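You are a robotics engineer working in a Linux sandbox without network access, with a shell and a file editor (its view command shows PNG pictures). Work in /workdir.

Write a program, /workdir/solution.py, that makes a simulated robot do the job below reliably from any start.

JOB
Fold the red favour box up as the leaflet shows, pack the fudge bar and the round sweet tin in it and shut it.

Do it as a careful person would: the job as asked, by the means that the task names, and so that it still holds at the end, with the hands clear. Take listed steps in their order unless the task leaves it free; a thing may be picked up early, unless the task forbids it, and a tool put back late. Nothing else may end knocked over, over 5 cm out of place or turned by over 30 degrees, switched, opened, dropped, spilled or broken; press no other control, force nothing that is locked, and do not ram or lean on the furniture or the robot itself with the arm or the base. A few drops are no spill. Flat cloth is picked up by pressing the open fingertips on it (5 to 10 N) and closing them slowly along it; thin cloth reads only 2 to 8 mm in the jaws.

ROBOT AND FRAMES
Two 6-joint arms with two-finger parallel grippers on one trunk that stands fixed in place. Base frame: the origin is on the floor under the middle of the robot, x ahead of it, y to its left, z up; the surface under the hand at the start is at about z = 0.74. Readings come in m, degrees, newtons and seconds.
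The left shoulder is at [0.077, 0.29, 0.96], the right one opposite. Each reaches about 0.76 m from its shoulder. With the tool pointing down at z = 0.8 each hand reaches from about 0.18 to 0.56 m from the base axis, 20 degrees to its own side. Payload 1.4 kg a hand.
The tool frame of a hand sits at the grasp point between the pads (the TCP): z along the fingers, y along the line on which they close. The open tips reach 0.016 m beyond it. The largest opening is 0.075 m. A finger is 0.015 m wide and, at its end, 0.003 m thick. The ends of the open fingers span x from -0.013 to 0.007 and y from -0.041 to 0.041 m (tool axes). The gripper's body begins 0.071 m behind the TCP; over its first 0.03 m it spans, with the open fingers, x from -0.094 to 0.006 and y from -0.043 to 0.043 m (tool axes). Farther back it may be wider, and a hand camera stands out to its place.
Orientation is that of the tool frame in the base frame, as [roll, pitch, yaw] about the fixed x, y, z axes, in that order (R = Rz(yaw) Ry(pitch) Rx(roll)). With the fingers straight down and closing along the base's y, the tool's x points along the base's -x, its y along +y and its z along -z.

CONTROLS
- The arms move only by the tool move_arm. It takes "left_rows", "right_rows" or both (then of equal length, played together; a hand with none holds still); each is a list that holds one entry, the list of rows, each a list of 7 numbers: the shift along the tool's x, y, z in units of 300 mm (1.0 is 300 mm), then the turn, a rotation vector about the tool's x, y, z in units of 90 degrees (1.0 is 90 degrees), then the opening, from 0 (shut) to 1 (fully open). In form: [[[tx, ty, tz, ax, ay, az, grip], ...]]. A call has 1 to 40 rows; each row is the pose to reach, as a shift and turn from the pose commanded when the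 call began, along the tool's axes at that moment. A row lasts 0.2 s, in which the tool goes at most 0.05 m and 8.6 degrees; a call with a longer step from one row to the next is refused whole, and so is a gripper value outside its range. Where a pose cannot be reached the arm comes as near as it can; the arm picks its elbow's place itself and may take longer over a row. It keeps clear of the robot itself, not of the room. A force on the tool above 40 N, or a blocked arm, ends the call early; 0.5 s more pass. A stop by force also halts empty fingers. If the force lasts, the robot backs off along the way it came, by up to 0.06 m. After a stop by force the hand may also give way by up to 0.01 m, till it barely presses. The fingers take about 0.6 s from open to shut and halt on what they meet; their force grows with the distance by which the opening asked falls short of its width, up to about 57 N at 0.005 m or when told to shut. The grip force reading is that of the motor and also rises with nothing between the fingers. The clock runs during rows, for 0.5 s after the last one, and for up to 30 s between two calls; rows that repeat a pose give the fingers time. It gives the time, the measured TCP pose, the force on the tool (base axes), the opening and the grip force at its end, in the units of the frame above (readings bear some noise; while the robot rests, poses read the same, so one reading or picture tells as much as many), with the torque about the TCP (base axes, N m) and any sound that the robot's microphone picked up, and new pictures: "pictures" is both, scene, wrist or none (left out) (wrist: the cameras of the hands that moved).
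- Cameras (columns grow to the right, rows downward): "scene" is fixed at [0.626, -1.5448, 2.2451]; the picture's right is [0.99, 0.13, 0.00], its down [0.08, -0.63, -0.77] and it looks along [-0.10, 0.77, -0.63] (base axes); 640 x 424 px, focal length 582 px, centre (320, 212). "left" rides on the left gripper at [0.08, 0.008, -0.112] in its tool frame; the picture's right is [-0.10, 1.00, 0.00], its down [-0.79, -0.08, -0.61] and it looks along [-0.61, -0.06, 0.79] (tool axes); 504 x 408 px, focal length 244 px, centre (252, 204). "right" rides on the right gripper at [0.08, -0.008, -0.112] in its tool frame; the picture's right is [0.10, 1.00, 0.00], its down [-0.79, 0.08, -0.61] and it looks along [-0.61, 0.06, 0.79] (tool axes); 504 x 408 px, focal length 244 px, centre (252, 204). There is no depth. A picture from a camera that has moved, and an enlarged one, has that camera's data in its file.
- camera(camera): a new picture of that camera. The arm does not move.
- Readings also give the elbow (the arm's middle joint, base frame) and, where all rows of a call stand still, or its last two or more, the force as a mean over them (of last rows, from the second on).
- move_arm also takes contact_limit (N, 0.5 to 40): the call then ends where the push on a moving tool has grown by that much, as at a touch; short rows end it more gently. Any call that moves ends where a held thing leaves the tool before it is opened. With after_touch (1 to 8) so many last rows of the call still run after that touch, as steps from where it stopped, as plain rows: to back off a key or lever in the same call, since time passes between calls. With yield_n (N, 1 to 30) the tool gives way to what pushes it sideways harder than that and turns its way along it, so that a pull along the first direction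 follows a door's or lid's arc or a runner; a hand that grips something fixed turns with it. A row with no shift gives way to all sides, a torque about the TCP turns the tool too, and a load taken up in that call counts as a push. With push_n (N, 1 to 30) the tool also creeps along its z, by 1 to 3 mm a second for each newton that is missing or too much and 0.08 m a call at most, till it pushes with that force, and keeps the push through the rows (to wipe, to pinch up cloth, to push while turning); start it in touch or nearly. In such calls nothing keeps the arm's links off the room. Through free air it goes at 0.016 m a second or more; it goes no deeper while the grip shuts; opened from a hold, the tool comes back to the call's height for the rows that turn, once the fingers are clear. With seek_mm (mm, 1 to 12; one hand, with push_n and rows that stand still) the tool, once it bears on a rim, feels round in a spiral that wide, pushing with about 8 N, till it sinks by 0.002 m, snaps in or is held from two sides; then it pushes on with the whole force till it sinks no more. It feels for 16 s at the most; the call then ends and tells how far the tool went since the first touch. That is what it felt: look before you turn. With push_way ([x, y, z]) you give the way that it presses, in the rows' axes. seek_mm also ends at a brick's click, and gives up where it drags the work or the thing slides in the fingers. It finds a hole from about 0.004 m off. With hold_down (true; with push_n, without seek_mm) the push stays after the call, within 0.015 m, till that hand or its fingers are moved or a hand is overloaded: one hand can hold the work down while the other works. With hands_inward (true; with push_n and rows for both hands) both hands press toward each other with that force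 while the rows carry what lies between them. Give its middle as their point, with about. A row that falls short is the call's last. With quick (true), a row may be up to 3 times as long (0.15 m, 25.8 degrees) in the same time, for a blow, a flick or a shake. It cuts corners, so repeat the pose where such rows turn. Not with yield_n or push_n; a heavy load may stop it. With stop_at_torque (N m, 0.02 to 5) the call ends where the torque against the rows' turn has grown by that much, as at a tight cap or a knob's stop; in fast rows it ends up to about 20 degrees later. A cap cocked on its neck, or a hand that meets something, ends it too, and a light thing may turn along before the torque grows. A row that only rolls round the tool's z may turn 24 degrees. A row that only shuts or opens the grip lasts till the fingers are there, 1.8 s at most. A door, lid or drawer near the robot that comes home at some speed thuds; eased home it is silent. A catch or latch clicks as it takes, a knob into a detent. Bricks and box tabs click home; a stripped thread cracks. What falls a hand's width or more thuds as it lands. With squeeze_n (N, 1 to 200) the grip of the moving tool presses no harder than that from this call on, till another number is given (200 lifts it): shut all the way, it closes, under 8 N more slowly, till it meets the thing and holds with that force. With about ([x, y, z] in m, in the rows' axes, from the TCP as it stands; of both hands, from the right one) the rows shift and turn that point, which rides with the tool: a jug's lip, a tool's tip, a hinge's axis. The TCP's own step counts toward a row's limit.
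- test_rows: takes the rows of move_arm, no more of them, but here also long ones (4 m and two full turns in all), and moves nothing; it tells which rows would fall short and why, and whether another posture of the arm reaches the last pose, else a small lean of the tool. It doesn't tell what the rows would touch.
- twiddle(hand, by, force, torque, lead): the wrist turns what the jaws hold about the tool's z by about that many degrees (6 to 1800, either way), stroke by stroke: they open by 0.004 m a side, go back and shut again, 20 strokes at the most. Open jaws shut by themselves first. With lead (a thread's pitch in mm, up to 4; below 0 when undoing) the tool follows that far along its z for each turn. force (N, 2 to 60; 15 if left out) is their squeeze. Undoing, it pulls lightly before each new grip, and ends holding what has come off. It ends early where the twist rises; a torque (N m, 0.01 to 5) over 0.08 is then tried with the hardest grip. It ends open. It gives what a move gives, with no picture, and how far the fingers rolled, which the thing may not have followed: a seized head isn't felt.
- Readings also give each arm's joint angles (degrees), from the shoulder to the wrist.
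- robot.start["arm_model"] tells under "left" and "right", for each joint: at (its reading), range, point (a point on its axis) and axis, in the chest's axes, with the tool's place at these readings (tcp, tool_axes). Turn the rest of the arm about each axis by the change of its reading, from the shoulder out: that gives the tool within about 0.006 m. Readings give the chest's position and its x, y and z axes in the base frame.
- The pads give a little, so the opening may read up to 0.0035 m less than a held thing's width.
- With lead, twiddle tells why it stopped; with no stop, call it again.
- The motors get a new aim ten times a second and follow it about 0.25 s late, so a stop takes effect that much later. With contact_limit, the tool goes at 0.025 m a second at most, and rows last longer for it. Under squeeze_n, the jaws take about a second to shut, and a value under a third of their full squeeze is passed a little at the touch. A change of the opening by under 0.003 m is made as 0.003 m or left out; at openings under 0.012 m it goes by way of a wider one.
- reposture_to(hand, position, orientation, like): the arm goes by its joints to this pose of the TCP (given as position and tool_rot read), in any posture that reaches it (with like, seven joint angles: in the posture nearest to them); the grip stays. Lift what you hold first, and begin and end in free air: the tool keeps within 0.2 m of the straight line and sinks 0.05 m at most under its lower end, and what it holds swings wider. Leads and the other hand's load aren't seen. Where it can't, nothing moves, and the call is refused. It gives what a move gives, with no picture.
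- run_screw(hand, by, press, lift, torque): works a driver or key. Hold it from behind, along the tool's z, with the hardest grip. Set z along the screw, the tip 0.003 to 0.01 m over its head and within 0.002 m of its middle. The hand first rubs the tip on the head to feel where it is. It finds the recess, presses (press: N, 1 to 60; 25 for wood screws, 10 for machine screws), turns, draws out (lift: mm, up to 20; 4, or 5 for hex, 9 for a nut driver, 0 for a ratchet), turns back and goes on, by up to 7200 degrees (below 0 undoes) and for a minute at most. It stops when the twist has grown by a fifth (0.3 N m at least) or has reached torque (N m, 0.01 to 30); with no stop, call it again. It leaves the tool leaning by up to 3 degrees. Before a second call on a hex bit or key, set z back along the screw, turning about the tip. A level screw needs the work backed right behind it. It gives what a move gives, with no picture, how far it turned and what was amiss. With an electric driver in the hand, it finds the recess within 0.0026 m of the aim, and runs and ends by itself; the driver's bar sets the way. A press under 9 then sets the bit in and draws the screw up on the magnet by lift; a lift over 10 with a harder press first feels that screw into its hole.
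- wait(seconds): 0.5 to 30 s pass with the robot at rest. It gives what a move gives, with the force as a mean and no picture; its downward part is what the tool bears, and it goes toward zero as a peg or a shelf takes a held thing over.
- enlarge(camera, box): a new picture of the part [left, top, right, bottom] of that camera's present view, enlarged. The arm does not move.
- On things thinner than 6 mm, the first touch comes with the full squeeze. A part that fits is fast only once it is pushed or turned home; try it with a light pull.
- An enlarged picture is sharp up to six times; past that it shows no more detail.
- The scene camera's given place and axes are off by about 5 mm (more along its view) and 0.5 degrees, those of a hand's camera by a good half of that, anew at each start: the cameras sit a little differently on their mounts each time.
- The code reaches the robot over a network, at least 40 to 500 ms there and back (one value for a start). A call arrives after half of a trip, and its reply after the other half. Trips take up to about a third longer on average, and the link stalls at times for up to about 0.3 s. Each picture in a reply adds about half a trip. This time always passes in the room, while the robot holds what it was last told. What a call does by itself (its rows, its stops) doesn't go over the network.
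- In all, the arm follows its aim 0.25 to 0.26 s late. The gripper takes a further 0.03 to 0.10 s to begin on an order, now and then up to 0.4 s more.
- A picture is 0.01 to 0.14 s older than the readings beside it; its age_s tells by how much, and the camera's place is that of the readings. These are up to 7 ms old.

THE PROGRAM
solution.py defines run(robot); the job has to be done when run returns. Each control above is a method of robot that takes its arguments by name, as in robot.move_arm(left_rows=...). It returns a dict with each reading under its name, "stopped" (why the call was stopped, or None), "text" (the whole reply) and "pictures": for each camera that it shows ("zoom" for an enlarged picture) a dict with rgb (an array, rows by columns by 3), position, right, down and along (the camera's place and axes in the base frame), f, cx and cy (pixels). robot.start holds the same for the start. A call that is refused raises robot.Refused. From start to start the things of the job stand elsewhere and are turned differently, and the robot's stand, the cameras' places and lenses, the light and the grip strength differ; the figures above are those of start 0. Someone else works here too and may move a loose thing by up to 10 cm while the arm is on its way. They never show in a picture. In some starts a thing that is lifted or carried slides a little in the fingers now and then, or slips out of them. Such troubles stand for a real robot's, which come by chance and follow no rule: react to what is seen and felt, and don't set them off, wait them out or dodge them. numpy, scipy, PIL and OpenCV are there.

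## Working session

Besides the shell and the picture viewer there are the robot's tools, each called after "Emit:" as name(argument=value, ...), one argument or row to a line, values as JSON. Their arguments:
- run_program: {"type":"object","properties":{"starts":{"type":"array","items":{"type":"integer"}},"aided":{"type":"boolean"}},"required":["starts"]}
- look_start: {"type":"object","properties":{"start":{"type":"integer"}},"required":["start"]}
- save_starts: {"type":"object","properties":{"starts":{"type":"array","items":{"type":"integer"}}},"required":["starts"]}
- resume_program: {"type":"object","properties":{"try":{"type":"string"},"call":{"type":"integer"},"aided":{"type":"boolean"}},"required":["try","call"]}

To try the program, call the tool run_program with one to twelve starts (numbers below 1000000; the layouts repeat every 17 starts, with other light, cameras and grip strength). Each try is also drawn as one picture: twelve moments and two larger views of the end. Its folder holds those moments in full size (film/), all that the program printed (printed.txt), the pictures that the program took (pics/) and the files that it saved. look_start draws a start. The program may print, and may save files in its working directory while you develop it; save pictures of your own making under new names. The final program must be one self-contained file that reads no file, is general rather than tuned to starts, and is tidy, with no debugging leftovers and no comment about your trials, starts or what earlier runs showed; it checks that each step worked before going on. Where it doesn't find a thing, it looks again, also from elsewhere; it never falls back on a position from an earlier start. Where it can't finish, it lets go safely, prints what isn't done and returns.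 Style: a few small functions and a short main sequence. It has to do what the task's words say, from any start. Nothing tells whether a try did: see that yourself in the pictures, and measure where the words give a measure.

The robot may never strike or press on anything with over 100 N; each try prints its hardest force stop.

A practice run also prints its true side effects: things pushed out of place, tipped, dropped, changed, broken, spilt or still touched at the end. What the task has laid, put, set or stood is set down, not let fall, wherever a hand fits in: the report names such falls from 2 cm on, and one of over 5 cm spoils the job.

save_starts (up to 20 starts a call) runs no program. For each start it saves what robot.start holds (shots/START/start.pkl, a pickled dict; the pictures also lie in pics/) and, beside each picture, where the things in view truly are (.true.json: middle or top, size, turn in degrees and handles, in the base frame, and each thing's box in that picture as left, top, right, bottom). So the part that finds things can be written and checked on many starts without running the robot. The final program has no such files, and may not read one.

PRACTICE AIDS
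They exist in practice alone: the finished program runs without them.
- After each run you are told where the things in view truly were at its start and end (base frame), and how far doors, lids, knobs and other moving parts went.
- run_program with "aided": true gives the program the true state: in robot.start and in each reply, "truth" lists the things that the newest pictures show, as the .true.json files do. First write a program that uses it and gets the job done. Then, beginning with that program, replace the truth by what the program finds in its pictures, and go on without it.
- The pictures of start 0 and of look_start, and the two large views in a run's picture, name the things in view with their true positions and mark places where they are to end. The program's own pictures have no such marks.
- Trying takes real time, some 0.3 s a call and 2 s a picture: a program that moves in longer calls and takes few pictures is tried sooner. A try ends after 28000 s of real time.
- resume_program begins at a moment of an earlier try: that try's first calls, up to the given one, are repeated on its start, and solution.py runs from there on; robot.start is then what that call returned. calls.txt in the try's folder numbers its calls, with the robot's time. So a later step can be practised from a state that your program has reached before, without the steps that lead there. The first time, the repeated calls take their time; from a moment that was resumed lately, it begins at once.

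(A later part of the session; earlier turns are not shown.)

View /workdir/pics/z.png

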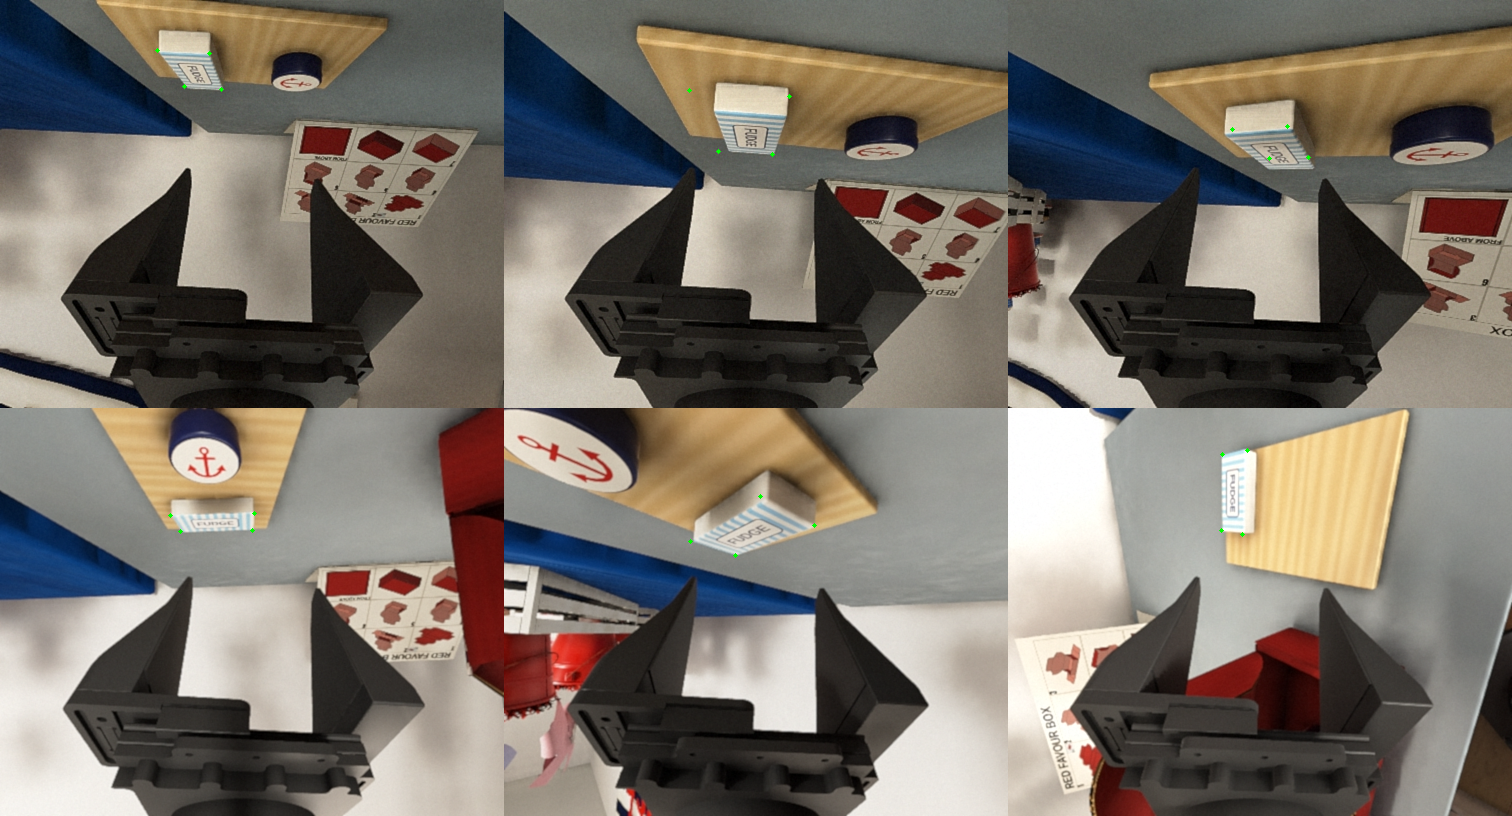

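```bash
cd /workdir/runs; grep -E "^MARK (wl|wr|tuck|toD|p1)" 082_start54/log.txt; sed -n '/MARK p2/,$p' 082_start54/log.txt | cut -c1-150 | head -34; cd ../dev; sed -n '/^def fold_wing/,$p' src/g_folding.py
```

```text
MARK wl 373 t=637 (370 36 -80) llw:89
MARK wr 409 t=694 (395 178 -87) rlw:87 llw:78
MARK tuck 419 t=712 (396 179 -87) tf:50 rlw:79 llw:79
MARK toD 437 t=742 (370 130 -49) tf:51 rlw:82 llw:78
MARK p1 466 t=798 (370 130 -49) tf:51 rlw:81 llw:79
MARK p2 508 t=875 (370 130 -50) tf:50 rlw:82 llw:79
+ 512 look confirm 0.87 (370 131 -49) tf:51 rlw:82 llw:79
. 513 lower_lid r 0 14 210 e 0 0 2 F 1 -3 0 w0.0/43  
+ 516 look lower_lid 0.85 (370 130 -49) l:2 tf:49 rlw:81 llw:79
Trying again: the lid is not folded far enough.
. 517 ear_hands l -211 64 283 e 0 2 -1 F 0 -1 -2 w75.0/0  
. 519 ear_hands r 26 -12 242 e 1 2 -1 F 1 4 0 w15.0/0  
+ 523 look attempt 0.90 (370 131 -49) l:2 tf:45 rlw:79 llw:79
+ 527 look confirm 0.83 (371 131 -49) l:5 tf:41 rlw:82 llw:78
. 528 lower_lid r 0 12 209 e 0 0 1 F 0 -4 -1 w0.0/44  
+ 531 look lower_lid 0.88 (371 131 -49) l:3 tf:41 rlw:81 llw:77
Trying again: the lid is not folded far enough.
. 532 ear_hands l -202 72 286 e 1 2 0 F -1 -1 -2 w75.0/0  
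. 534 ear_hands r 26 -15 243 e 1 1 1 F 1 4 1 w15.0/0  
+ 538 look attempt 0.90 (371 131 -49) l:4 tf:43 rlw:80 llw:79
+ 542 look confirm 0.83 (371 131 -49) l:6 tf:41 rlw:81 llw:77
. 543 lower_lid r 0 15 208 e 0 1 0 F 1 -6 0 w0.0/44  
+ 546 look lower_lid 0.84 (373 131 -48) l:3 tf:41 rlw:81 llw:76
Trying again: the lid is not folded far enough.
. 547 ear_hands l -208 68 284 e 2 4 1 F 0 -1 -1 w75.0/0  
. 549 ear_hands r 24 -14 240 e 1 2 -1 F 0 4 0 w15.0/0  
+ 553 look attempt 0.90 (373 132 -48) l:5 tf:43 rlw:81 llw:76
+ 557 look confirm 0.82 (373 132 -47) l:6 tf:42 rlw:81 llw:76
. 558 lower_lid r -1 16 209 e -1 1 1 F -1 -3 -1 w0.0/30  
+ 561 look lower_lid 0.85 (380 142 -52) l:10 tf:42 rlw:81 llw:75
Trying again: the lid is not folded far enough.
. 562 ear_hands l -212 42 284 e 0 3 1 F 1 0 -1 w75.0/0  
. 564 ear_hands r 30 -21 241 e 2 2 -1 F -1 3 0 w15.0/0  
+ 568 look attempt 0.89 (379 142 -52) l:11 tf:54 rlw:75 llw:74
+ 572 look confirm 0.87 (380 142 -52) l:11 tf:52 rlw:81 llw:74
. 573 lower_lid r -1 10 207 e -1 0 1 F 0 -4 -1 w0.0/44  
+ 576 look lower_lid 0.86 (379 142 -52) l:5 tf:43 rlw:81 llw:74
! <run_path>.Failed: the lid is not folded far enough
. 576  l -208 58 237 e -1 -1 -1 F 0 -1 0 w75.0/0  
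def fold_wing(arm):
    rig, wing = arm.rig, f"{arm.hand} lid wing"
    carry(arm.other, WING_ZONE if arm is rig.left else TUCK_ZONE)
    hold(arm.other)
    if rig.angle(wing) < 30:
        twist(arm, wing, (130 * arm.side, 205), 98)
    for _ in range(2):
        if rig.angle(wing) < 82:
            sweep(arm, wing, (141 * arm.side, 195), 178, 8)
    require(rig, wing, 70)


def fold_tuck(rig):
    carry(rig.left, TUCK_ZONE)
    hold(rig.left)
    twist(rig.right, "tuck flap", (72, 297), 108)
    require(rig, "tuck flap", 40)


def closing_force(rig, place, torque, radial):
    """The force at this place that turns the lid with this torque and also pushes toward its hinge."""
    arm = (apply(inv(rig.box), place) - mm(0, 66.5, 65)) * (0, 1, 1)
    return rig.box[:3, :3] @ (np.cross(X, arm) * torque / (arm @ arm) - radial * unit(arm)) * (radial > 0)


def lower_lid(arm):
    """Bend the lid forward, so that it rests low enough for the jaws to span its tuck flap."""
    rig, at, tuck = arm.rig, (0, 277), arm.rig.angle("tuck flap")
    steps = [pushing(rig, "tuck flap", at, off=15)]
    for lid, give, radial in ((0, 3, 3), (12, 8, 4), (25, 6, 3), (35, 4, 2), (45, 4, 2), (54, 4, 2)):
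        step = pushing(rig, "tuck flap", at, {"lid": max(lid, rig.angle("lid")), "tuck flap": tuck + give})
        steps.append(step._replace(force=closing_force(rig, apply(step.pose[0], TIP * Z), 0.35, radial)))
    steps += [pushing(rig, "tuck flap", at, {"lid": lid}, off=off) for lid, off in ((40, 0), (25, 3), (20, 15))]
    steps = approach(arm, *steps)
    rig.expect({"lid": 28})
    arm.move(*steps, pace=0.012)
    rig.look()
    require(rig, "lid", 15)


def brace(arm):
    """Stand the shut fingers on the table behind the box, with their flank against the top of the back wall."""
    rig, back, fingers = arm.rig, arm.rig.box[:3, 1], BALL_SIDE != 0
    poses = tips_at(-CARD / 2 * Z)
    balls = apply(poses, BALL_CENTRE[fingers]) - np.outer(BALL_RADIUS[fingers], Y)
    flanks = balls[np.arange(len(poses)), (balls[..., 1] + (balls[..., 2] > 0.066)).argmin(1)]
    poses[:, :2, 3] += mm(10, 66) - flanks[:, :2]
    poses = rig.box @ poses[(flanks[:, 2] > 0.04) & (apply(poses, TIP * Z)[:, 1] > 0.076)]
    stand, = arm.plan(Step(poses, 0, -10 * Z, panels=rig.panels(moved=pose(-0.01 * back)), touching=True))
    *near, stand = approach(arm, *(stand._replace(pose=pose(out * back + up * Z) @ stand.pose, force=0 * Z)
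                                   for out, up in ((0.02, 0.02), (0.008, 0.006), (0, 0.005), (0, 0))))
    arm.move(*near)
    arm.trim()
    arm.bear_down(stand, 20)
    return near[0]


def shut_lid(rig):
    """One finger curls the tuck flap in while the other holds the lid's edge; they lead it into the box and press it home."""
    arm, tuck = rig.right, rig.angle("tuck flap")

    def cage(lid, tuck, radial, jaws, slope, off=0):
        panels = rig.panels({"lid": lid, "tuck flap": tuck})
        place = apply(panels["tuck flap"], mm(20, 292.7, -1.4 - off))
        toward = rig.box[:3, :3] @ (0, cos(slope), sin(slope))
        return one_finger(place, toward, jaws, closing_force(rig, place, 0.2, radial), panels)

    def press(lid, tuck, down, jaws, slope, off=0):
        panels = rig.panels({"lid": lid, "tuck flap": tuck})
        toward = rig.box[:3, :3] @ (0, -cos(slope), -sin(slope))
        return one_finger(apply(panels["lid"], mm(20, 224, -1.4 - off)), toward, jaws, -down * Z, panels)

    if rig.angle("lid") < 20:
        carry(arm, SHUT_ZONE, 3)
        let_go(arm)
        lower_lid(arm)
    lid = rig.angle("lid")
    steps = [cage(*row) for row in ((lid, tuck, 0, 0.05, 35, 15), (lid, tuck, 1, 0.05, 35), (38, tuck + 8, 2, 0.05, 25),
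                                    (41, 85, 6, 0.05, 25), (43, 105, 7, 0.042, 25), (45, 126, 8, 0.03, 25),
                                    (58, 126, 8, 0.032, 31), (73, 118, 8, 0.038, 37))]
    steps += [press(*row) for row in ((75, 101, 3, 0.045, 22), (78, 98, 3, 0.055, 5), (90, 90, 5, 0.06, 0),
                                      (90, 90, 14, 0.06, 0), (90, 90, 0, 0.06, 0), (90, 90, 0, 0.06, 0, 40))]
    steps = approach(arm, *steps)
    arm.move(*steps[:3], pace=0.008)
    rig.expect({"lid": 38, "tuck flap": tuck + 8})
    clear = brace(rig.left)
    arm.move(*steps[3:5], pace=0.008)
    arm.trim()
    rig.expect({"lid": 90, "tuck flap": 90})
    arm.move(*steps[5:12], pace=0.008)
    arm.move(*steps[12:])
    rig.left.move(Step(rig.left.tool), clear)
    for hand in rig.arms:
        stand_by(hand)
    rig.look()
    require(rig, "lid", 84)
```

```bash
cd /workdir/dev; grep -h "lower_lid" ../runs/082_start{51,55,56,57,58,59,60,61,62}/log.txt | cut -c1-100; grep -h -B1 "lower_lid r" ../runs/082_start{51,55,56,57,58,59,60,61,62}/log.txt | grep confirm | cut -c1-80; ./py -c "
from ed import *
show('f','pushing');show('f','one_finger');show('f','tips_at');show('e','approach');show('c','move');show('c','trim')"; ./py ov.py 082_start54:516
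```

```text
. 541 lower_lid r 0 16 209 e 0 2 1 F -1 -4 -1 w0.0/43  
+ 544 look lower_lid 0.82 (377 127 -50) l:25 tf:49 rlw:81 llw:85
. 511 lower_lid r -2 16 210 e -2 1 1 F 1 -5 0 w0.0/44  
+ 514 look lower_lid 0.74 (395 132 -50) l:26 tf:50 rlw:83 llw:84
. 540 lower_lid r -1 15 210 e -1 2 2 F 0 -4 0 w0.0/44  
+ 543 look lower_lid 0.80 (406 139 -50) l:25 tf:50 rlw:81 llw:84
. 503 lower_lid r -1 14 210 e -1 1 2 F -1 -4 0 w0.0/41  
+ 506 look lower_lid 0.75 (400 131 -50) l:26 tf:52 rlw:83 llw:82
. 491 lower_lid r 0 17 209 e 0 1 0 F 0 -3 -1 w0.0/40  
+ 494 look lower_lid 0.80 (380 132 -50) l:26 tf:50 rlw:82 llw:82
. 486 lower_lid r 0 17 209 e 0 2 0 F -2 -3 -1 w0.0/43  
+ 489 look lower_lid 0.87 (364 132 -50) l:27 tf:48 rlw:83 llw:85
. 516 lower_lid r -1 14 208 e -1 2 1 F 0 -3 0 w0.0/39  
! 519 look lower_lid 0.50** (386 134 -50) l:28 tf:51 rlw:81 llw:85
. 491 lower_lid r -1 15 208 e -1 2 1 F -1 -3 -1 w0.0/45  
+ 494 look lower_lid 0.85 (382 131 -50) l:26 tf:50 rlw:84 llw:84
. 464 lower_lid r 0 16 209 e 0 2 1 F 0 -3 -2 w0.0/42  
+ 467 look lower_lid 0.79 (375 132 -50) l:25 tf:51 rlw:84 llw:86
+ 540 look confirm 0.87 (377 126 -50) tf:49 rlw:80 llw:86
+ 510 look confirm 0.81 (394 129 -49) tf:50 rlw:80 llw:82
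+ 539 look confirm 0.83 (405 136 -50) tf:51 rlw:80 llw:85
+ 502 look confirm 0.82 (399 131 -50) tf:50 rlw:82 llw:83
+ 490 look confirm 0.85 (380 131 -50) tf:49 rlw:79 llw:83
+ 485 look confirm 0.86 (363 130 -50) tf:49 rlw:82 llw:85
+ 515 look confirm 0.75 (386 134 -50) tf:51 rlw:81 llw:85
+ 490 look confirm 0.82 (382 130 -50) tf:49 rlw:83 llw:85
+ 463 look confirm 0.82 (374 130 -50) tf:50 rlw:84 llw:86
def pushing(rig, panel, at, angles=None, push=0, off=0):
    """The shut fingertips on, or `off` mm from, a panel's outer face, at this place of the flat blank (mm)."""
    panels = rig.panels(angles)
    return Step(tips_at(apply(panels[panel], mm(*at, -1.4 - off))), force=push * panels[panel][:3, 2], panels=panels)
def one_finger(place, toward, jaws, force, panels, tolerance=0):
    """One fingertip of the open jaws at this place and the other one in this direction."""
    attitudes = closing_along(toward, tolerance)
    poses = tips_at(place, attitudes) @ pose(np.outer(np.sign(attitudes[:, :3, 1] @ toward) * jaws / 2, Y))
    return Step(poses, jaws, force, panels=panels, touching=not tolerance)
082_start54:516 (167, 191) (84, 108) (62, 71) [ 0. -0. -0.] fw:90/0 bw:90/0 l:2/0 tf:49/0 rfe:90/0 rbe:90/0 row:89/0 rwt:90/0 riw:90/0 rlw:81/0 lfe:90/0 lbe:90/0 low:90/0 lwt:90/0 liw:90/0 llw:79/0Traceback (most recent call last):
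  File "<string>", line 3, in <module>
    show('f','pushing');show('f','one_finger');show('f','tips_at');show('e','approach');show('c','move');show('c','trim')
                                               ~~~~^^^^^^^^^^^^^^^
  File "/workdir/dev/ed.py", line 16, in show
    ind=re.search(rf'^( *)(def|class) {n}\b',s,re.M)[1];i,j=span(s,n,ind);print(s[i:j])
        ~~~~~~~~~~~~~~~~~~~~~~~~~~~~~~~~~~~~~~~~~~~~^^^
TypeError: 'NoneType' object is not subscriptable
```

View /workdir/pics/z.png

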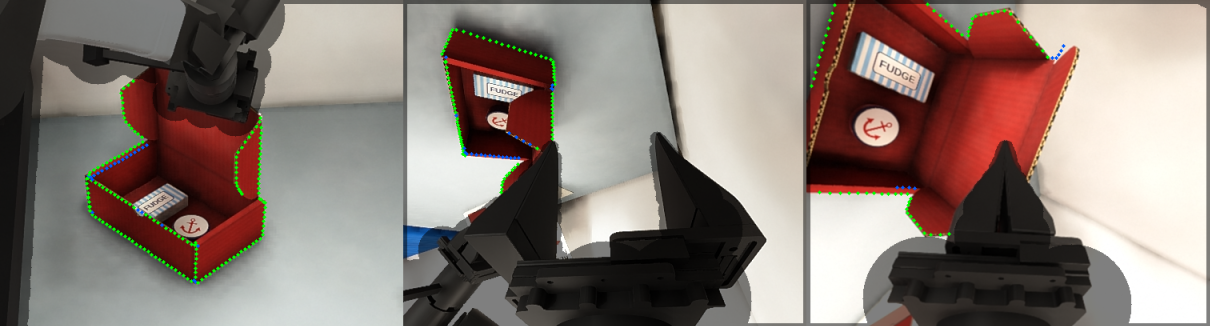

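```bash
cd /workdir/dev; for d in ../runs/077*; do sed -n '/MARK sl/,/MARK toD/p' $d/log.txt | grep -E "look (sweep|twist)|MARK toD" | grep -oE "(l|r)lw:[0-9/]+" | tr '\n' ' '; echo; done; sed -n '/MARK sl/,/MARK wl/p' ../runs/082_start54/log.txt | tail -9 | cut -c1-120;  sed -n '/MARK sl/,/MARK wl/p' ../runs/082_start56/log.txt | tail -5 | cut -c1-120; ./py -c "
from ed import *
show('f','sweep');show('e','approach');show('c','move');show('c','plan');show('c','strain')"; grep -n "ZONE\b.*=\|^POSTURES\|^ATTITUDES\|^def tips_at\|^def closing_along" -A1 src/*.py | grep -v "^--" | cut -c1-170 | head -30
```

```text
llw:45/46 llw:86/86 rlw:45/45 rlw:83/83 rlw:82 llw:84 
llw:45/46 llw:86/86 rlw:46/46 rlw:82/84 rlw:82 llw:86 

llw:45/46 llw:84/83 rlw:46/46 rlw:85/85 rlw:82 llw:83 
llw:45/46 llw:83/84 rlw:45/45 llw:78/83 rlw:83/84 rlw:81 llw:83 
llw:47/46 llw:84/83 rlw:45/46 rlw:83/85 rlw:83 llw:82 
llw:46/46 llw:91/85 rlw:46/46 rlw:84/84 rlw:83 llw:84 
llw:44/46 llw:82/84 rlw:45/46 rlw:85/86 llw:76/83 rlw:82 llw:83 
llw:47/46 llw:82/84 rlw:46/46 rlw:81/81 rlw:85/84 rlw:84 llw:84 
llw:44/46 llw:83/84 rlw:46/46 rlw:84/85 rlw:83 llw:84 
llw:46/46 llw:85/85 rlw:44/46 rlw:85/85 rlw:84 llw:84 
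? plan twist l 7:h33
+ 360 look confirm 0.79 (364 38 -78) 
. 361 twist l -130 70 136 e 0 -1 -3 F -2 -1 0 w2.0/57  
. 362 twist l -139 23 183 e 2 2 1 F 0 -1 -1 w30.0/0  
+ 365 look twist 0.88 (366 40 -78) llw:46
+ 369 look confirm 0.87 (363 38 -78) llw:46
. 370 sweep l -106 28 129 e 0 4 -1 F 1 2 -1 w0.0/43  
+ 373 look sweep 0.83 (370 36 -80) llw:89
MARK wl 373 t=637 (370 36 -80) llw:89
+ 409 look twist 0.78 (361 149 -79) llw:46
+ 413 look confirm 0.76 (362 146 -79) llw:47
. 414 sweep l -107 29 130 e -1 4 0 F 0 -2 1 w0.0/42  
+ 417 look sweep 0.71** (363 148 -79) llw:87
MARK wl 417 t=670 (363 148 -79) llw:87
def sweep(arm, crease, at, far, press):
    """Fold a panel over to this angle with the shut fingertips, press it there with this force, and let it spring back."""
    rig, start, rest = arm.rig, arm.rig.angle(crease), rest_after(far)
    lever = apply(inv(PANELS[crease].hinge), mm(*at, 0))[1]
    swaying = {} if rig.locked else {"lid": (0, 14, 28)}
    stops = [(angle, resistance(rig, crease, angle) / lever, 0) for angle in np.linspace(start, far, 2 + int((far - start) / 22))]
    stops = [(start, 0, 15), *stops, (far, press, 0), ((far + rest) / 2, 0, 3), (rest, 0, 10)]
    steps = approach(arm, *(pushing(rig, crease, at, {crease: angle} | swaying, push, off) for angle, push, off in stops))
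    rig.expect({crease: rest})
    arm.move(*steps)
    rig.look()
def approach(arm, *steps):
    """Plan these steps, go to the first, look again, and return them all as they now lie."""
    steps = arm.plan(*steps)
    arm.travel(steps[0])
    shift = confirm(arm.rig)
    return [step._replace(pose=shift @ step.pose) for step in steps]
    def move(self, *steps, pace=0.02, **options):
        """Go through these steps in straight lines."""
        rows, before = [], self.goal
        for step in steps:
            start, end = self.solve(np.array([before, step.pose]))
            preload = np.degrees(joint_torques(link_poses(self.hand, end), apply(step.pose, step.point), step.force) / STIFFNESS)
            way = max(norm((step.pose - before)[:3, 3]), 0.003 * abs(end - start).max())
            for share in np.linspace(0, 1, 2 + int(way / pace))[1:]:
                rows.append((self.solve(blend(before, step.pose, share)), self.preload + share * (preload - self.preload),
                             self.jaws + share * (step.jaws - self.jaws)))
            before, self.preload, self.jaws = step.pose, preload, step.jaws
        self.follow(rows, **options)
    def plan(self, *steps, limit=IMPOSSIBLE):
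        """These steps with one pose of each, chosen so that the arm is at ease all the way and turns little."""
        total, before, trail = np.zeros(1), self.aim[None], []
        for step in steps:
            joints, costs = self.strain(step)
            good = np.flatnonzero(costs.sum(0) < IMPOSSIBLE)
            turn = cdist(joints[good], before, "sqeuclidean") / (25 if trail else 150)**2
            ways = total + turn + turn**2 / 2
            if step.holding and trail:
                ways[good[:, None] != trail[-1][1]] = np.inf
            total, before = ways.min(1) + costs.sum(0)[good], joints[good]
            if not (total < limit).any():
                raise Failed(f"the {self.hand} hand cannot reach its work")
            trail.append((step, good, ways.argmin(1)))
        best, chosen = total.argmin(), []
        for step, good, source in reversed(trail):
            chosen.insert(0, step._replace(pose=step.pose.reshape(-1, 4, 4)[good[best]]))
            best = source[best]
        return chosen
    def strain(self, step):
        """The joint angles for each pose of a step, and its costs: in the joints, near card and near hard things."""
        poses = (pose(-0.003 * unit(step.force) * (not step.holding)) @ step.pose).reshape(-1, 4, 4)
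        joints = joints_for(self.hand, poses)
        links = link_poses(self.hand, joints)
        give = np.degrees(joint_torques(links, apply(poses, step.point), step.force) / STIFFNESS)
        motors = self.solve(poses, 1) + give
        play = (np.minimum(motors - LOWEST, HIGHEST - motors) / JOINT_MARGIN).min(1)
        costs = np.zeros((3, len(joints)))
        costs[0] = np.where(play > 0, 60 * (1 - play).clip(0)**4 + (give**2).sum(1) / 30, IMPOSSIBLE)
        gaps = self.gaps(links[play > 0], max(step.jaws, CARD), step.panels)
        costs[1, play > 0] = 600 * (gaps[0].min(1) < -0.0025)
        gaps[0] += step.touching * abs(BALL_SIDE) * BALL_MARGIN
        costs[1:, play > 0] += [[30], [300]] * ((BALL_MARGIN - gaps) / (BALL_MARGIN + 0.002)).max(2).clip(0)**4
        return joints, costs
src/c_motion.py:7:ATTITUDES = np.array([spin(Z, side) @ spin(Y, 180 - tilt) @ spin(Z, roll + side) for tilt in range(0, 100, 12)
src/c_motion.py-8-                      for side in np.arange(0, 360, 360 / max(1, round(30 * sin(tilt)))) for roll in range(0, 360, 20)])
src/c_motion.py:23:def tips_at(place, attitudes=ATTITUDES):
src/c_motion.py-24-    """Tool poses that have the fingertips' middle at this place."""
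src/c_motion.py:28:def closing_along(axis, tolerance=0):
src/c_motion.py-29-    """The attitudes in which the jaws close along this axis."""
src/g_folding.py:7:PINCH_ZONE = (0.345, 0.04, -88), (0.395, 0.26, -25), (-145, -70, 60), (-60, -130, 100), (70, -155, 110)
src/g_folding.py:8:BACK_ZONE = (0.35, -0.06, -93), (0.365, 0.18, -87), (-200, -125, 115)
src/g_folding.py:9:SIDE_ZONE = (0.345, -0.06, -93), (0.365, 0.2, -87), (290, 0, 25), (-290, 0, 25), (420, 0, 130), (-420, 0, 130)
src/g_folding.py:10:WING_ZONE = (0.365, 0.04, -79), (0.385, 0.15, -73), (-330, 60, 190)
src/g_folding.py:11:TUCK_ZONE = (0.39, 0.18, -91), (0.405, 0.205, -87)
src/g_folding.py:12:ASIDE_ZONE = (0.33, 0.2, -91), (0.35, 0.22, -80)
src/g_folding.py:13:SHUT_ZONE = (0.365, 0, -49), (0.415, 0.13, -42), (0, 200, 120), (20, -220, 40)
src/g_folding.py-14-
src/h_main.py:38:                   norm((spots - np.mean(SHUT_ZONE[:2], 0))[:, :2], axis=1) - 0.13], 0)
src/h_main.py-39-    spot = spots[(norm(spots - arm.tool[:3, 3], axis=1) - 10 * free.clip(max=0.08)).argmin()]
```

```bash
cd /workdir/dev; grep -n "^PLAN\|^CELL" src/*.py; cat ge.py; sed -n '/MARK toD/,/MARK p1/p' ../runs/082_start60/log.txt | grep -E "sight|Trying|inbox" | cut -c1-80; grep -E "sight" ../runs/082_start60/log.txt | head -3; echo; sed -n '/MARK p1/,/MARK p2/p' ../runs/082_start57/log.txt | grep -E "sight|Trying|inbox|NOTE|lightly" | cut -c1-80; grep -E "sight" ../runs/082_start57/log.txt | head -3; sed -n '/MARK p2/,$p' ../runs/082_start60/log.txt | grep -E "look|Trying" | cut -c1-90
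```

```text
src/d_room.py:18:CELL = 0.005
src/d_room.py:19:PLAN = level_grid((0.55, 0, TABLE), 0.85, CELL)
"""evaluate Room.locate on /tmp/gs2.pkl: ge.py fudge|sweet [stride]"""
from ld import *
import base,multiprocessing as mp
cv2.setNumThreads(1)
O=pickle.load(open('/tmp/gs2.pkl','rb'));S={};_b=best_outline
def bo(*a):
    r=_b(*a);S['s']=r[0];return r
base.best_outline=bo;base.LEAST_FIT.update({n:-9 for n in GOODS});n=[g for g in GOODS if g.startswith(sys.argv[1])][0];K=int((sys.argv[2:]+[1])[0])
def one(i):
    try: return one_(i)
    except Failed as e: print(O[i][0],e)
def one_(i):
    tag,vd,eye,T,args,rm=O[i];v=View.__new__(View);v.__dict__.update(vd);v.cover=np.float32(v.cover)
    if n not in T or T[n][1,3]>.06 and T[n][0,3]<.47: return
    c=T[n][:3,3];r=Room.__new__(Room);r.to_edge=np.float32(rm['to_edge']);r.to_tall=np.float32(rm['to_tall']);r.things={'board':rm['things']['board']}|{k:x for k,x in T.items() if k!=n}
    s=d=dy=np.nan
    crop=lambda P,t:cv2.putText(np.uint8(np.nan_to_num(rectify(v,eye,np.float32(v.rgb),apply(P,level_grid(0*Z,.08,.00125)[:,20:-20].transpose(1,0,2))))).copy(),t,(0,10),0,.35,(0,150,0));a=None
    if v.shows(apply(inv(eye),c+np.c_[CORNERS*.07,[0]*4])).all():
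        r.locate(n,v,eye,c,.075);s=S['s'];d=norm((r.things[n]-T[n])[:2,3])*1000;dy=abs((turn_of(r.things[n])[2]-turn_of(T[n])[2]+90)%180-90)*(n[0]=='f');a=crop(r.things[n],f'{s:.2f} {tag[1:]}')
    base.SIZES['x']=SIZES[n]+(.02,.02,.05);r.things['x']=pose(.02*Z)@T[n];r.locate(n,v,eye,c if s==s else args[1] if args else c,.22)
    return s,S['s'],d,dy,tag,a,crop(r.things[n],f"{S['s']:.2f} {tag[1:]}")
idx=[i for i,o in enumerate(O) if i%K==0 or o[0].startswith(('076s27','076s21','074s33','076s18'))]
with mp.Pool(2) as p: L=[r for r in p.map(one,idx,4) if r]
print(n,len(L));ims=[]
for k,(lab,sg) in enumerate((('true',1),('false',-1),('dist',-1),('yaw',-1))):
    M=sorted([r for r in L if r[k]==r[k]],key=lambda r:sg*r[k]);print(' ',lab,*[f'{r[k]:.2f}' for r in M[:10]],f'med {np.median([r[k] for r in M]):.2f}')
    if k<3: ims+=[r[5+(k==1)] for r in M[:10]]
grid(ims,10)
! 428 sight fudge 0.64 MISSED
+ 430 sight fudge 1.08 448 -169 768
! 432 sight fudge 0.74 MISSED
Trying again: the fudge bar is not to be seen.
! 445 sight fudge 0.70 MISSED
+ 447 sight fudge 1.09 449 -171 768
! 449 sight fudge 0.82 MISSED
Trying again: the fudge bar is not to be seen.
! 462 sight fudge 0.39 MISSED
+ 464 sight fudge 0.86 450 -170 768
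+ 466 sight fudge 0.90 448 -169 768
+ 485 inbox fudge True -38 1 22 -89
+ 43 sight sweet 2.51 524 -244 769
! 45 sight fudge 0.67 MISSED
+ 47 sight fudge 0.97 450 -169 768

+ 439 sight sweet 2.39 487 -222 769
! 441 sight sweet 1.08 MISSED
Trying again: the sweet tin is not to be seen.
+ 454 sight sweet 2.38 423 -203 769
+ 456 sight sweet 2.15 426 -202 769
. 461 p_lightly r 271 -193 12 e 0 2 0 F 0 1 0 w57.0/0  
. 462 p_lightly r 271 -193 12 e 0 2 -1 F -1 -2 3 w52.5/8  
. 463 p_lightly r 271 -193 12 e 0 2 -1 F -1 -2 3 w52.5/7  
!NOTE 465 stopped in row 1 (right hand): the held thing left the tool
Trying again: the sweet tin is not in the hand.
+ 478 sight sweet 2.53 404 -206 769
+ 480 sight sweet 2.26 406 -203 769
. 485 p_lightly r 261 -209 12 e 2 2 0 F 0 0 -1 w57.0/0  
. 486 p_lightly r 262 -209 12 e 2 1 0 F 2 3 1 w52.5/8  
. 487 p_lightly r 262 -209 12 e 2 1 0 F 1 2 0 w52.5/8  
+ 498 inbox sweet True 36 0 23 0
+ 43 sight sweet 2.62 486 -221 769
! 45 sight fudge 0.84 MISSED
+ 47 sight fudge 1.30 380 -220 768
+ 515 look confirm 0.75 (386 134 -50) tf:51 rlw:81 llw:85
! 519 look lower_lid 0.50** (386 134 -50) l:28 tf:51 rlw:81 llw:85
Trying again: the box is not to be seen.
+ 526 look attempt 0.81 (386 135 -51) l:26 tf:44 rlw:85 llw:86
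! 530 look confirm 0.53** (386 135 -51) l:26 tf:44 rlw:85 llw:86
Trying again: the box is not to be seen.
+ 537 look attempt 0.81 (387 135 -51) l:27 tf:50 rlw:84 llw:87
+ 541 look confirm 0.58** (387 134 -50) l:28 tf:50 rlw:84 llw:86
+ 546 look confirm 0.71** (386 133 -51) l:37 tf:65 rlw:84 llw:86
+ 559 look shut_lid 0.65** (385 131 -51) l:90 tf:84 rlw:84 llw:86
```

```bash
cd /workdir/dev; ./py ov.py 082_start60:530 | cut -c1-60; cp ../pics/z.png ../pics/y.png; ./py sv.py 082_start60:428 082_start60:432 082_start57:45; ./py -c "
from PIL import Image
a=Image.open('/workdir/pics/z.png').crop((0,0,1512,260));b=Image.open('/workdir/pics/y.png');W=Image.new('RGB',(1512,260+b.height));W.paste(a);W.paste(b,(0,260));W.save('/workdir/pics/z.png')"; sed -n 1,36p src/d_room.py
```

```text
LOST
082_start60:530 (31, 70) (84, 118) (45, 114) [ 0.   0.1 -0. 
# ---------------------------------------------------------------- seeing the table and the goods

SIZES = {"board": mm(140, 220, 9), "fudge bar": mm(90, 44, 19), "sweet tin": mm(54, 54, 20)}
GOODS = ("fudge bar", "sweet tin")
SQUEEZE = {"fudge bar": 5, "sweet tin": 12}
SIDE_SHADE = {"board": 1, "fudge bar": 0.5, "sweet tin": -0.7}
LEAST_FIT = {"fudge bar": 0.85, "sweet tin": 1.75}
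CORNERS = np.array([(1, 1), (-1, 1), (-1, -1), (1, -1)]) / 2
LABEL = 0.46 * np.array([(cos(angle), sin(angle)) for angle in range(0, 360, 10)])


def level_grid(centre, reach, cell):
    steps = np.arange(-reach, reach, cell)
    return centre + np.stack(np.meshgrid(steps, steps, [0], indexing="ij"), -1)[:, :, 0]


TRUNK = np.array([[(-0.2, -0.49, 0.79), (0.165, 0.49, 0.865)], [(-0.2, -0.38, 0.865), (0.11, 0.38, 0.94)]])
CELL = 0.005
PLAN = level_grid((0.55, 0, TABLE), 0.85, CELL)


def cell_of(points):
    return tuple(np.moveaxis(((points - PLAN[0, 0]) / CELL + 0.5).clip(0, len(PLAN) - 1).astype(int), -1, 0)[:2])


def rectify(view, eye, image, grid):
    """The image's values at these points of the room; NaN where the view does not show them."""
    points = apply(inv(eye), grid)
    values = sample(image, view.project(points))
    values[~view.shows(points)] = np.nan
    return values


def log_colours(view, blur):
    return np.log(cv2.GaussianBlur(np.float32(view.rgb), (0, 0), blur) + 20)
Traceback (most recent call last):
  File "/workdir/dev/sv.py", line 7, in <module>
    P=v.project(apply(inv(eye)@st['room']['things'][name],np.c_[CORNERS*SIZES[name][:2],[0]*4]))
                               ~~~~~~~~~~~~~~~~~~~~^^^^^^
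KeyError: 'fudge bar'
```

View /workdir/pics/z.png

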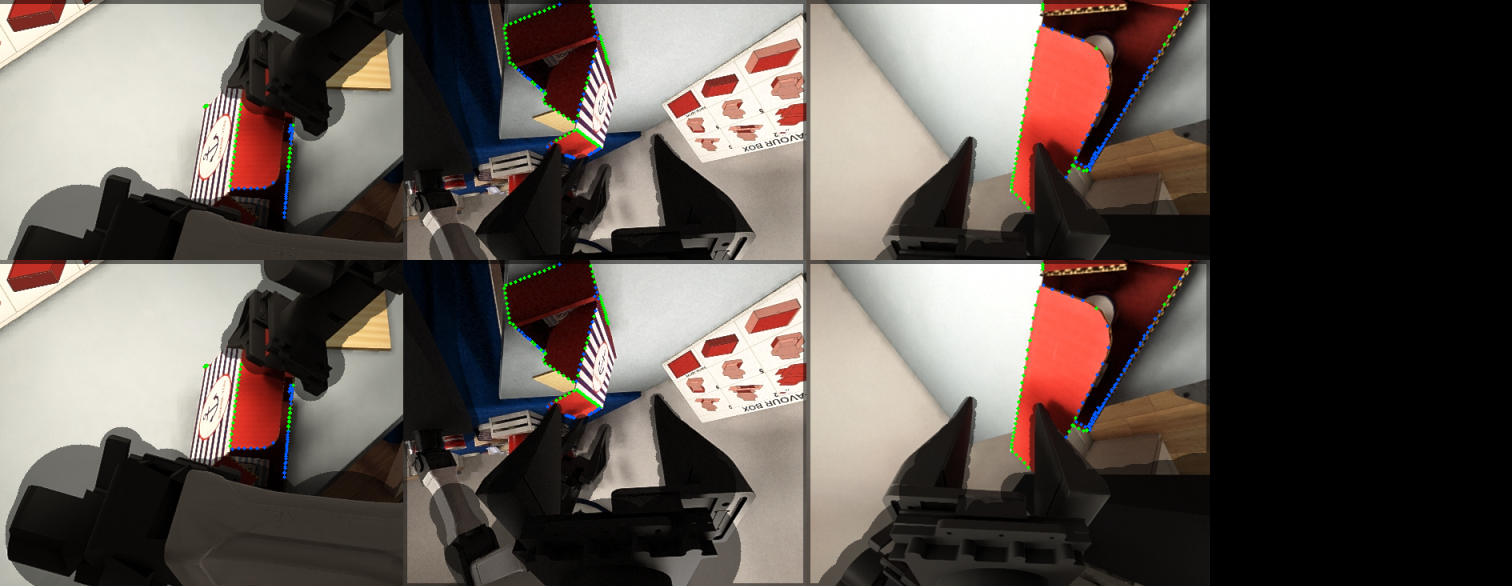

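```bash
cd /workdir/dev; sed -i "s/st\['room'\]\['things'\]\[name\]/st['room']['things'].get(name,np.eye(4))/; s/ims.append(im)/ims.append(im[:220])/" sv.py; ./py sv.py 082_start60:428 082_start60:432 082_start57:45; ./py -c "
from ed import *
show('e','look')"; sed -n '/^class View/,/def project/p' src/b_vision.py
```

```text
    def look(self, span=0.32, far=0.14, turn=45):
        """Find the box and the angles of its creases anew, and return the views that bear them out."""
        views, tracker = [self.view(camera, span) for camera in ("scene", "left", "right")], self.tracker
        tracker.reset(SLIDE, (0.015, 0.015, 4))
        tracker.reset(TILT, (0.0004, 0.2, 0.15), (TABLE + CARD / 2, 0, 0))
        for crease in CREASES:
            tracker.reset([slot(crease)], 1.5 if crease in self.known else 5, self.known.get(crease))
        for arm in self.arms:
            tracker.reset(JITTER[arm.hand], JITTER_SPREAD * (6 if arm.has_box or norm(arm.preload) > 2 else 1), 0)
        fits, free = [], CREASES - self.known.keys() | {"lid"}
        for search in ((0.006, 2, self.bent), (0.015, 5, free), (far, turn, free)):
            guess = self.guess(views, *search)
            fits.append(tracker.fit(views, guess))
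            if fits[-1].surplus(0.7) > 10 and norm((fits[-1].state - guess)[:2]) < 0.006:
                break
        fit = max(fits, key=Fit.surplus)
        if fit.surplus() < 15:
            raise Failed("the box is not to be seen")
        self.trusted |= {view.camera for view, good in zip(views, fit.found > 0.5 * fit.due + 15) if good}
        fitting = [view for view, good in zip(views, fit.found >= 0.4 * fit.due) if good]
        tracker.state, tracker.doubt, *_ = fit if fitting == views else tracker.fit(fitting, fit.state)
        self.bent.clear()
        return fitting
class View:
    """A picture, with the motor angles and jaw widths of both arms when it was taken."""

    def __init__(self, camera, picture, arms):
        self.camera, self.arms = camera, arms
        self.rgb, self.focal = picture["rgb"], picture["f"]
        self.centre = np.array([picture["cx"], picture["cy"]]) - 0.5
        self.red = redness(cv2.GaussianBlur(self.rgb, (0, 0), 0.7)) > 0.2
        soft = cv2.GaussianBlur(np.float32(self.red), (0, 0), 1.5)
        outward = bearing(*np.gradient(-soft))
        border = self.red & ~ndimage.binary_erosion(self.red, border_value=1) & (soft > 0.4)
        self.to_border = np.array([cv2.distanceTransform(np.uint8(~border | (cos(outward - way) < cos(25))), cv2.DIST_L2, 3)
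                                   for way in range(0, 360, 20)])
        self.cover = np.full(self.red.shape, np.inf, np.float32)

    def project(self, points):
```

View /workdir/pics/z.png

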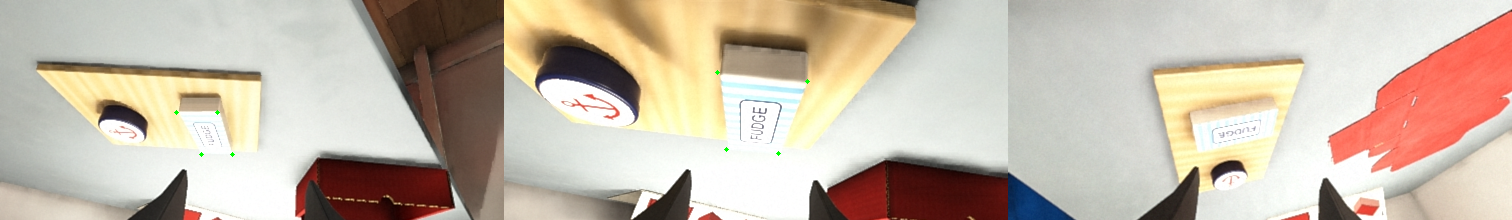

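```bash
cd /workdir/dev; cat > se.py <<'E'
"""se.py RUN_startN name: replay sights"""
from ld import *
import base
S={};_b=best_outline
def bo(*a):
    r=_b(*a);S['s']=r;S['a']=a;return r
base.best_outline=bo
ims=[]
for r in sys.argv[2:]:
  last=None;o=[]
  for f in sorted(glob.glob(f'/workdir/runs/{r}/sight*.pkl')):
    st,t,V=load(f);v=V[-1];name,c,reach=st['args']
    if not name.startswith(sys.argv[1]): continue
    R=Room();R.__dict__.update({k:np.float32(x) if k!='things' else dict(x) for k,x in st['room'].items()});R.things.pop(name,0)
    if last is not None: R.things[name]=last
    try: R.locate(name,v,t.camera(v,t.state),c,reach);last=R.things[name];ok=''
    except Failed: ok='MISS'
    s,T=S['s'];o.append(f"{f[-7:-4]}:{s:.2f}({T[0,3]*1e3:.0f},{T[1,3]*1e3:.0f},{turn_of(T)[2]:.0f}){ok}")
    if reach<.07: ims.append(np.repeat(np.uint8((128+80*S['a'][4]).clip(0,255))[...,None],3,2))
  print(r,*o)
grid(ims,8,scale=2)
E
./py se.py fudge 082_start52 082_start60
```

```text
082_start52 045:1.78(710,5,42) 529:1.82(718,-22,42) 533:1.45(698,-49,44) 543:1.62(726,-21,40) 545:1.58(768,1,44) 554:1.77(719,-24,40) 556:1.67(743,-10,46) 565:1.70(719,-25,40) 567:1.85(766,17,48) 576:1.91(720,-24,40) 578:1.49(753,1,46)
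082_start60 045:0.67(454,-166,50)MISS 047:0.97(450,-169,50) 428:0.64(447,-171,48)MISS 430:1.08(448,-169,48) 432:0.75(448,-168,50)MISS 445:0.70(448,-172,48)MISS 447:1.09(449,-171,48) 449:0.82(447,-168,50)MISS 462:0.39(361,-256,136)MISS 464:0.86(450,-170,48) 466:0.90(448,-169,50)
```

View /workdir/pics/z.png

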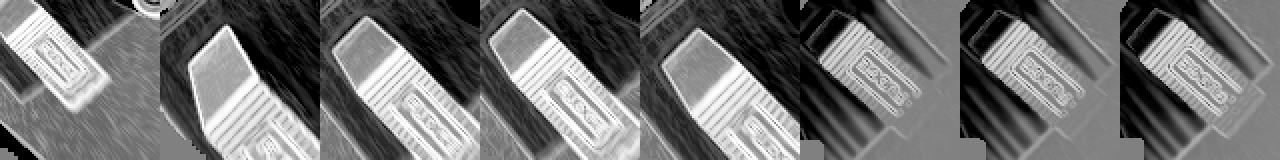

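```bash
cd /workdir/dev; cat > /tmp/q.py <<'E'
from ld import *
np.set_printoptions(precision=0,suppress=True,linewidth=200)
for f in sorted(glob.glob('/workdir/runs/082_start52/sight*.pkl'))[1:]+[f for r in('077_start35','076_start18','074_start1','068_start1') for f in sorted(glob.glob(f'/workdir/runs/{r}/sight*.pkl'))[2:4]]:
    st,t,V=load(f);v=V[-1];name,c,reach=st['args'];eye=t.camera(v,t.state);d=eye[:3,3]-c
    print(f[14:-4],np.array(st['readings']['right_joint angles']),eye[:3,3]*1000,'elev %.0f dist %.0f'%(np.degrees(np.arcsin(d[2]/norm(d))),norm(d)*1e3),'pitch %.1f read %.1f'%(np.degrees(np.arcsin(eye[2,2])),np.degrees(np.arcsin(st['views'][-1][1]['along'][2]))),(st['room']['things'][name][:3,3]-c)*1000,st['views'][-1][1].get('age_s'))
E
./py /tmp/q.py; ./py -c "
from ed import *
show('b','camera');show('b','joints')"; grep -n "JITTER" src/*.py | cut -c1-160
```

```text
082_start52/sight0045 [20. 40.  0. 89.  4. 70. 50.] [420. -66. 929.] elev 31 dist 316 pitch -19.2 read -16.7 [ 40. -35.   0.] 0.041
082_start52/sight0529 [ 20.  37.   0.  98. -16.  73.  -7.] [ 480. -157.  864.] elev 19 dist 296 pitch 7.6 read 10.0 [  8. -26.   0.] 0.016
082_start52/sight0533 [ 19.  80.   0.  24.  28.  75. -13.] [ 585. -145.  825.] elev 17 dist 190 pitch -4.8 read 0.5 [-19. -27.   0.] 0.019
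082_start52/sight0543 [ 20.  33.   0.  94.   2.  82. -14.] [ 463. -192.  898.] elev 25 dist 304 pitch -4.4 read -2.1 [28. 28.  0.] 0.048
082_start52/sight0545 [23. 79.  0. 24. 24. 94.  4.] [569. -95. 833.] elev 20 dist 185 pitch -2.8 read 0.2 [42. 23.  0.] 0.022
082_start52/sight0554 [20. 52.  0. 62. 16. 82.  6.] [ 513. -124.  896.] elev 24 dist 311 pitch -4.4 read -1.6 [-49. -25.   0.] 0.032
082_start52/sight0556 [ 19.  77.   0.  27.  25.  77. -11.] [ 588. -141.  832.] elev 20 dist 187 pitch -2.8 read -0.4 [24. 14.  0.] 0.021
082_start52/sight0565 [ 22.  45.   0.  74.  10.  84. -13.] [ 506. -157.  898.] elev 25 dist 307 pitch -4.8 read -2.3 [-23. -14.   0.] 0.037
082_start52/sight0567 [ 19.  77.   0.  28.  24.  77. -11.] [ 587. -141.  832.] elev 20 dist 187 pitch -2.9 read -0.4 [47. 42.  0.] 0.036
082_start52/sight0576 [ 23.  53.   0.  59.  17.  85. -12.] [ 530. -133.  899.] elev 25 dist 308 pitch -4.9 read -2.1 [-46. -41.   0.] 0.022
082_start52/sight0578 [ 19.  78.   0.  26.  26.  76. -12.] [ 590. -142.  834.] elev 21 dist 187 pitch -2.7 read -0.3 [33. 26.  0.] 0.034
077_start35/sight0434 [ 21.  36.   0.  99. -16.  73.  -7.] [ 488. -153.  867.] elev 20 dist 289 pitch 7.2 read 10.6 [-5. -7.  0.] 0.015
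077_start35/sight0438 [22. 78.  0. 26. 27. 79. -9.] [ 582. -111.  829.] elev 20 dist 175 pitch -5.8 read -0.5 [-24. -27.   0.] 0.037
076_start18/sight0418 [ 20.  37.   0.  98. -17.  73.  -8.] [ 486. -154.  866.] elev 20 dist 291 pitch 7.8 read 10.6 [ -8. -10.   0.] 0.035
076_start18/sight0420 [ 21.  73.   0.  35.  21.  75. -13.] [ 586. -128.  835.] elev 22 dist 181 pitch -2.7 read 0.0 [-16.  42.   0.] 0.017
    def camera(self, view, state):
        if view.camera == "scene":
            return self.mount(view, state)
        tool = true_links(view.camera, view.arms[view.camera][0], state[..., ERRORS[view.camera]])[..., -1, :, :]
        return tool @ pose(*np.split(state[..., JITTER[view.camera]], 2, -1)) @ self.mount(view, state)
src/b_vision.py:5:JITTER = {"left": slice(58, 64), "right": slice(64, 70)}
src/b_vision.py:8:JITTER_SPREAD = np.repeat([0.0006, 0.13], 3)
src/b_vision.py:184:        self.doubt = np.diag(np.r_[[1] * 22, ERROR_SPREAD, ERROR_SPREAD, JITTER_SPREAD, JITTER_SPREAD,
src/b_vision.py:205:        return tool @ pose(*np.split(state[..., JITTER[view.camera]], 2, -1)) @ self.mount(view, state)
src/e_rig.py:106:            tracker.reset(JITTER[arm.hand], JITTER_SPREAD * (6 if arm.has_box or norm(arm.preload) > 2 else 1), 0)Traceback (most recent call last):
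  File "<string>", line 3, in <module>
    show('b','camera');show('b','joints')
                       ~~~~^^^^^^^^^^^^^^
  File "/workdir/dev/ed.py", line 16, in show
    ind=re.search(rf'^( *)(def|class) {n}\b',s,re.M)[1];i,j=span(s,n,ind);print(s[i:j])
        ~~~~~~~~~~~~~~~~~~~~~~~~~~~~~~~~~~~~~~~~~~~~^^^
TypeError: 'NoneType' object is not subscriptable
```

```bash
cd /workdir/dev; ./py -c "
from ed import *
show('e','call');show('e','view');show('c','follow');show('c','trim');show('c','travel')"; grep -n -B6 -A1 '"right"' ../runs/082_start52/calls.txt | grep -E "^53[0-4]" | cut -c1-160; sed -n 530,535p ../runs/082_start52/calls.txt | cut -c1-140
```

```text
    def call(self, control, **arguments):
        try:
            reply = getattr(self.robot, control)(**arguments)
        except self.robot.Refused as refusal:
            raise Failed(f"the robot refused a call ({refusal})") from refusal
        self.readings.update(reply)
        self.clicks += str(reply.get("heard")).count("click")
        return reply
    def view(self, camera, span=0.32):
        if camera == "scene":
            x, y, z = apply(inv(self.tracker.mounts[camera]) @ self.box, (0, 0.05, 0.06))
            corners = np.array([(x - span, y - 0.75 * span), (x + span, y + 0.75 * span)]) * self.scene_focal / z
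            window = (corners + SCENE_SIZE / 2).clip(0, SCENE_SIZE)
            picture = self.call("enlarge", camera=camera, box=window.astype(int).ravel().tolist())["pictures"]["zoom"]
        else:
            picture = self.call("camera", camera=camera)["pictures"][camera]
        view = View(camera, picture, {arm.hand: (arm.joints, arm.width) for arm in self.arms})
        self.tracker.hide_robot(view)
        return view
    def follow(self, rows, **options):
        """Run rows of joint angles, joint preload and jaw width."""
        steps = []
        for joints, preload, width in rows:
            self.slack, self.aim = np.clip(self.slack + 4 * (joints - self.aim), -SLACK, SLACK), joints
            steps.append((pose_in_range(self.hand, joints + self.slack + preload), width))
        while steps:
            steps = in_short_steps(self.command, steps)
            rows = [np.r_[D[:3, 3] / 0.3, turn_of(D) / 90, np.clip(width / JAWS, 0, 1)].tolist()
                    for T, width in steps[:40] for D in [inv(self.command) @ T]]
            reply = self.rig.call("move_arm", **{self.hand + "_rows": [rows]}, **options)
            lost = re.search(r"row (\d+).*left the tool", reply["text"])
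            short = re.search(r"row (\d+).*short by ([\d.]+) m", reply["text"])
            if short:
                self.synchronise()
            elif reply["stopped"]:
                self.command, self.other.command = self.reading(), self.other.reading()
            if self.load and (lost or abs(self.width - SIZES[self.load][1]) > 0.007):
                self.lose_load()
            if lost:
                self.other.follow([(self.other.aim, self.other.preload, self.other.jaws)])
                steps = steps[min(int(lost[1]), len(steps) - 1):]
            elif short and float(short[2]) < 0.03:
                steps = steps[int(short[1]):]
            elif short or reply["stopped"]:
                self.restart()
                raise Failed(f"the {self.hand} hand was stopped on its way")
            else:
                self.command, steps = steps[len(rows) - 1][0], steps[len(rows):]
    def trim(self):
        """Make up for what the joints fell short of their aim."""
        miss = self.aim - self.joints
        self.preload = self.preload + miss
        self.slack = np.clip(self.slack + 2 * miss, -SLACK, SLACK)
        self.follow([(self.aim, self.preload, self.jaws)])
    def travel(self, step):
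        """Go to a step's pose through free air."""
        end = self.solve(step.pose).clip(LOWEST, HIGHEST)
        if norm((self.links(end)[-1] - step.pose)[:3, 3]) > 0.012:
            raise Failed(f"the {self.hand} hand cannot reach its place")
        room = self.clearance(np.r_[[self.aim], self.line(self.aim, end, 0.01)], max(self.jaws, step.jaws))
        direct = (room > np.minimum(room[0], room[-1]).clip(0.008, 0.028) - 0.003).all()
        leave, arrive = ([self.aim], [end]) if direct else (self.escape(self.aim, self.jaws), self.escape(end, step.jaws))
        narrow = min(self.jaws, step.jaws)
        legs = ((leave[::-2][::-1], self.jaws), ([leave[-1], *self.route(leave[-1], arrive[-1], narrow)], narrow),
                ([*arrive[::-2], end], step.jaws))
        self.jaws, self.preload = step.jaws, np.zeros(6)
        self.follow([(joints, self.preload, width) for way, width in legs for joints in way])
        if norm((self.reading() - self.command)[:3, 3]) > 0.009:
            self.synchronise()
            self.follow([(end, self.preload, self.jaws)])
530 1114.2 s move_arm
531 1115.3 s reposture_to
532 1116.5 s move_arm
533 1116.9 s camera
534 1119.7 s move_arm
535 1125.3 s move_arm
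```

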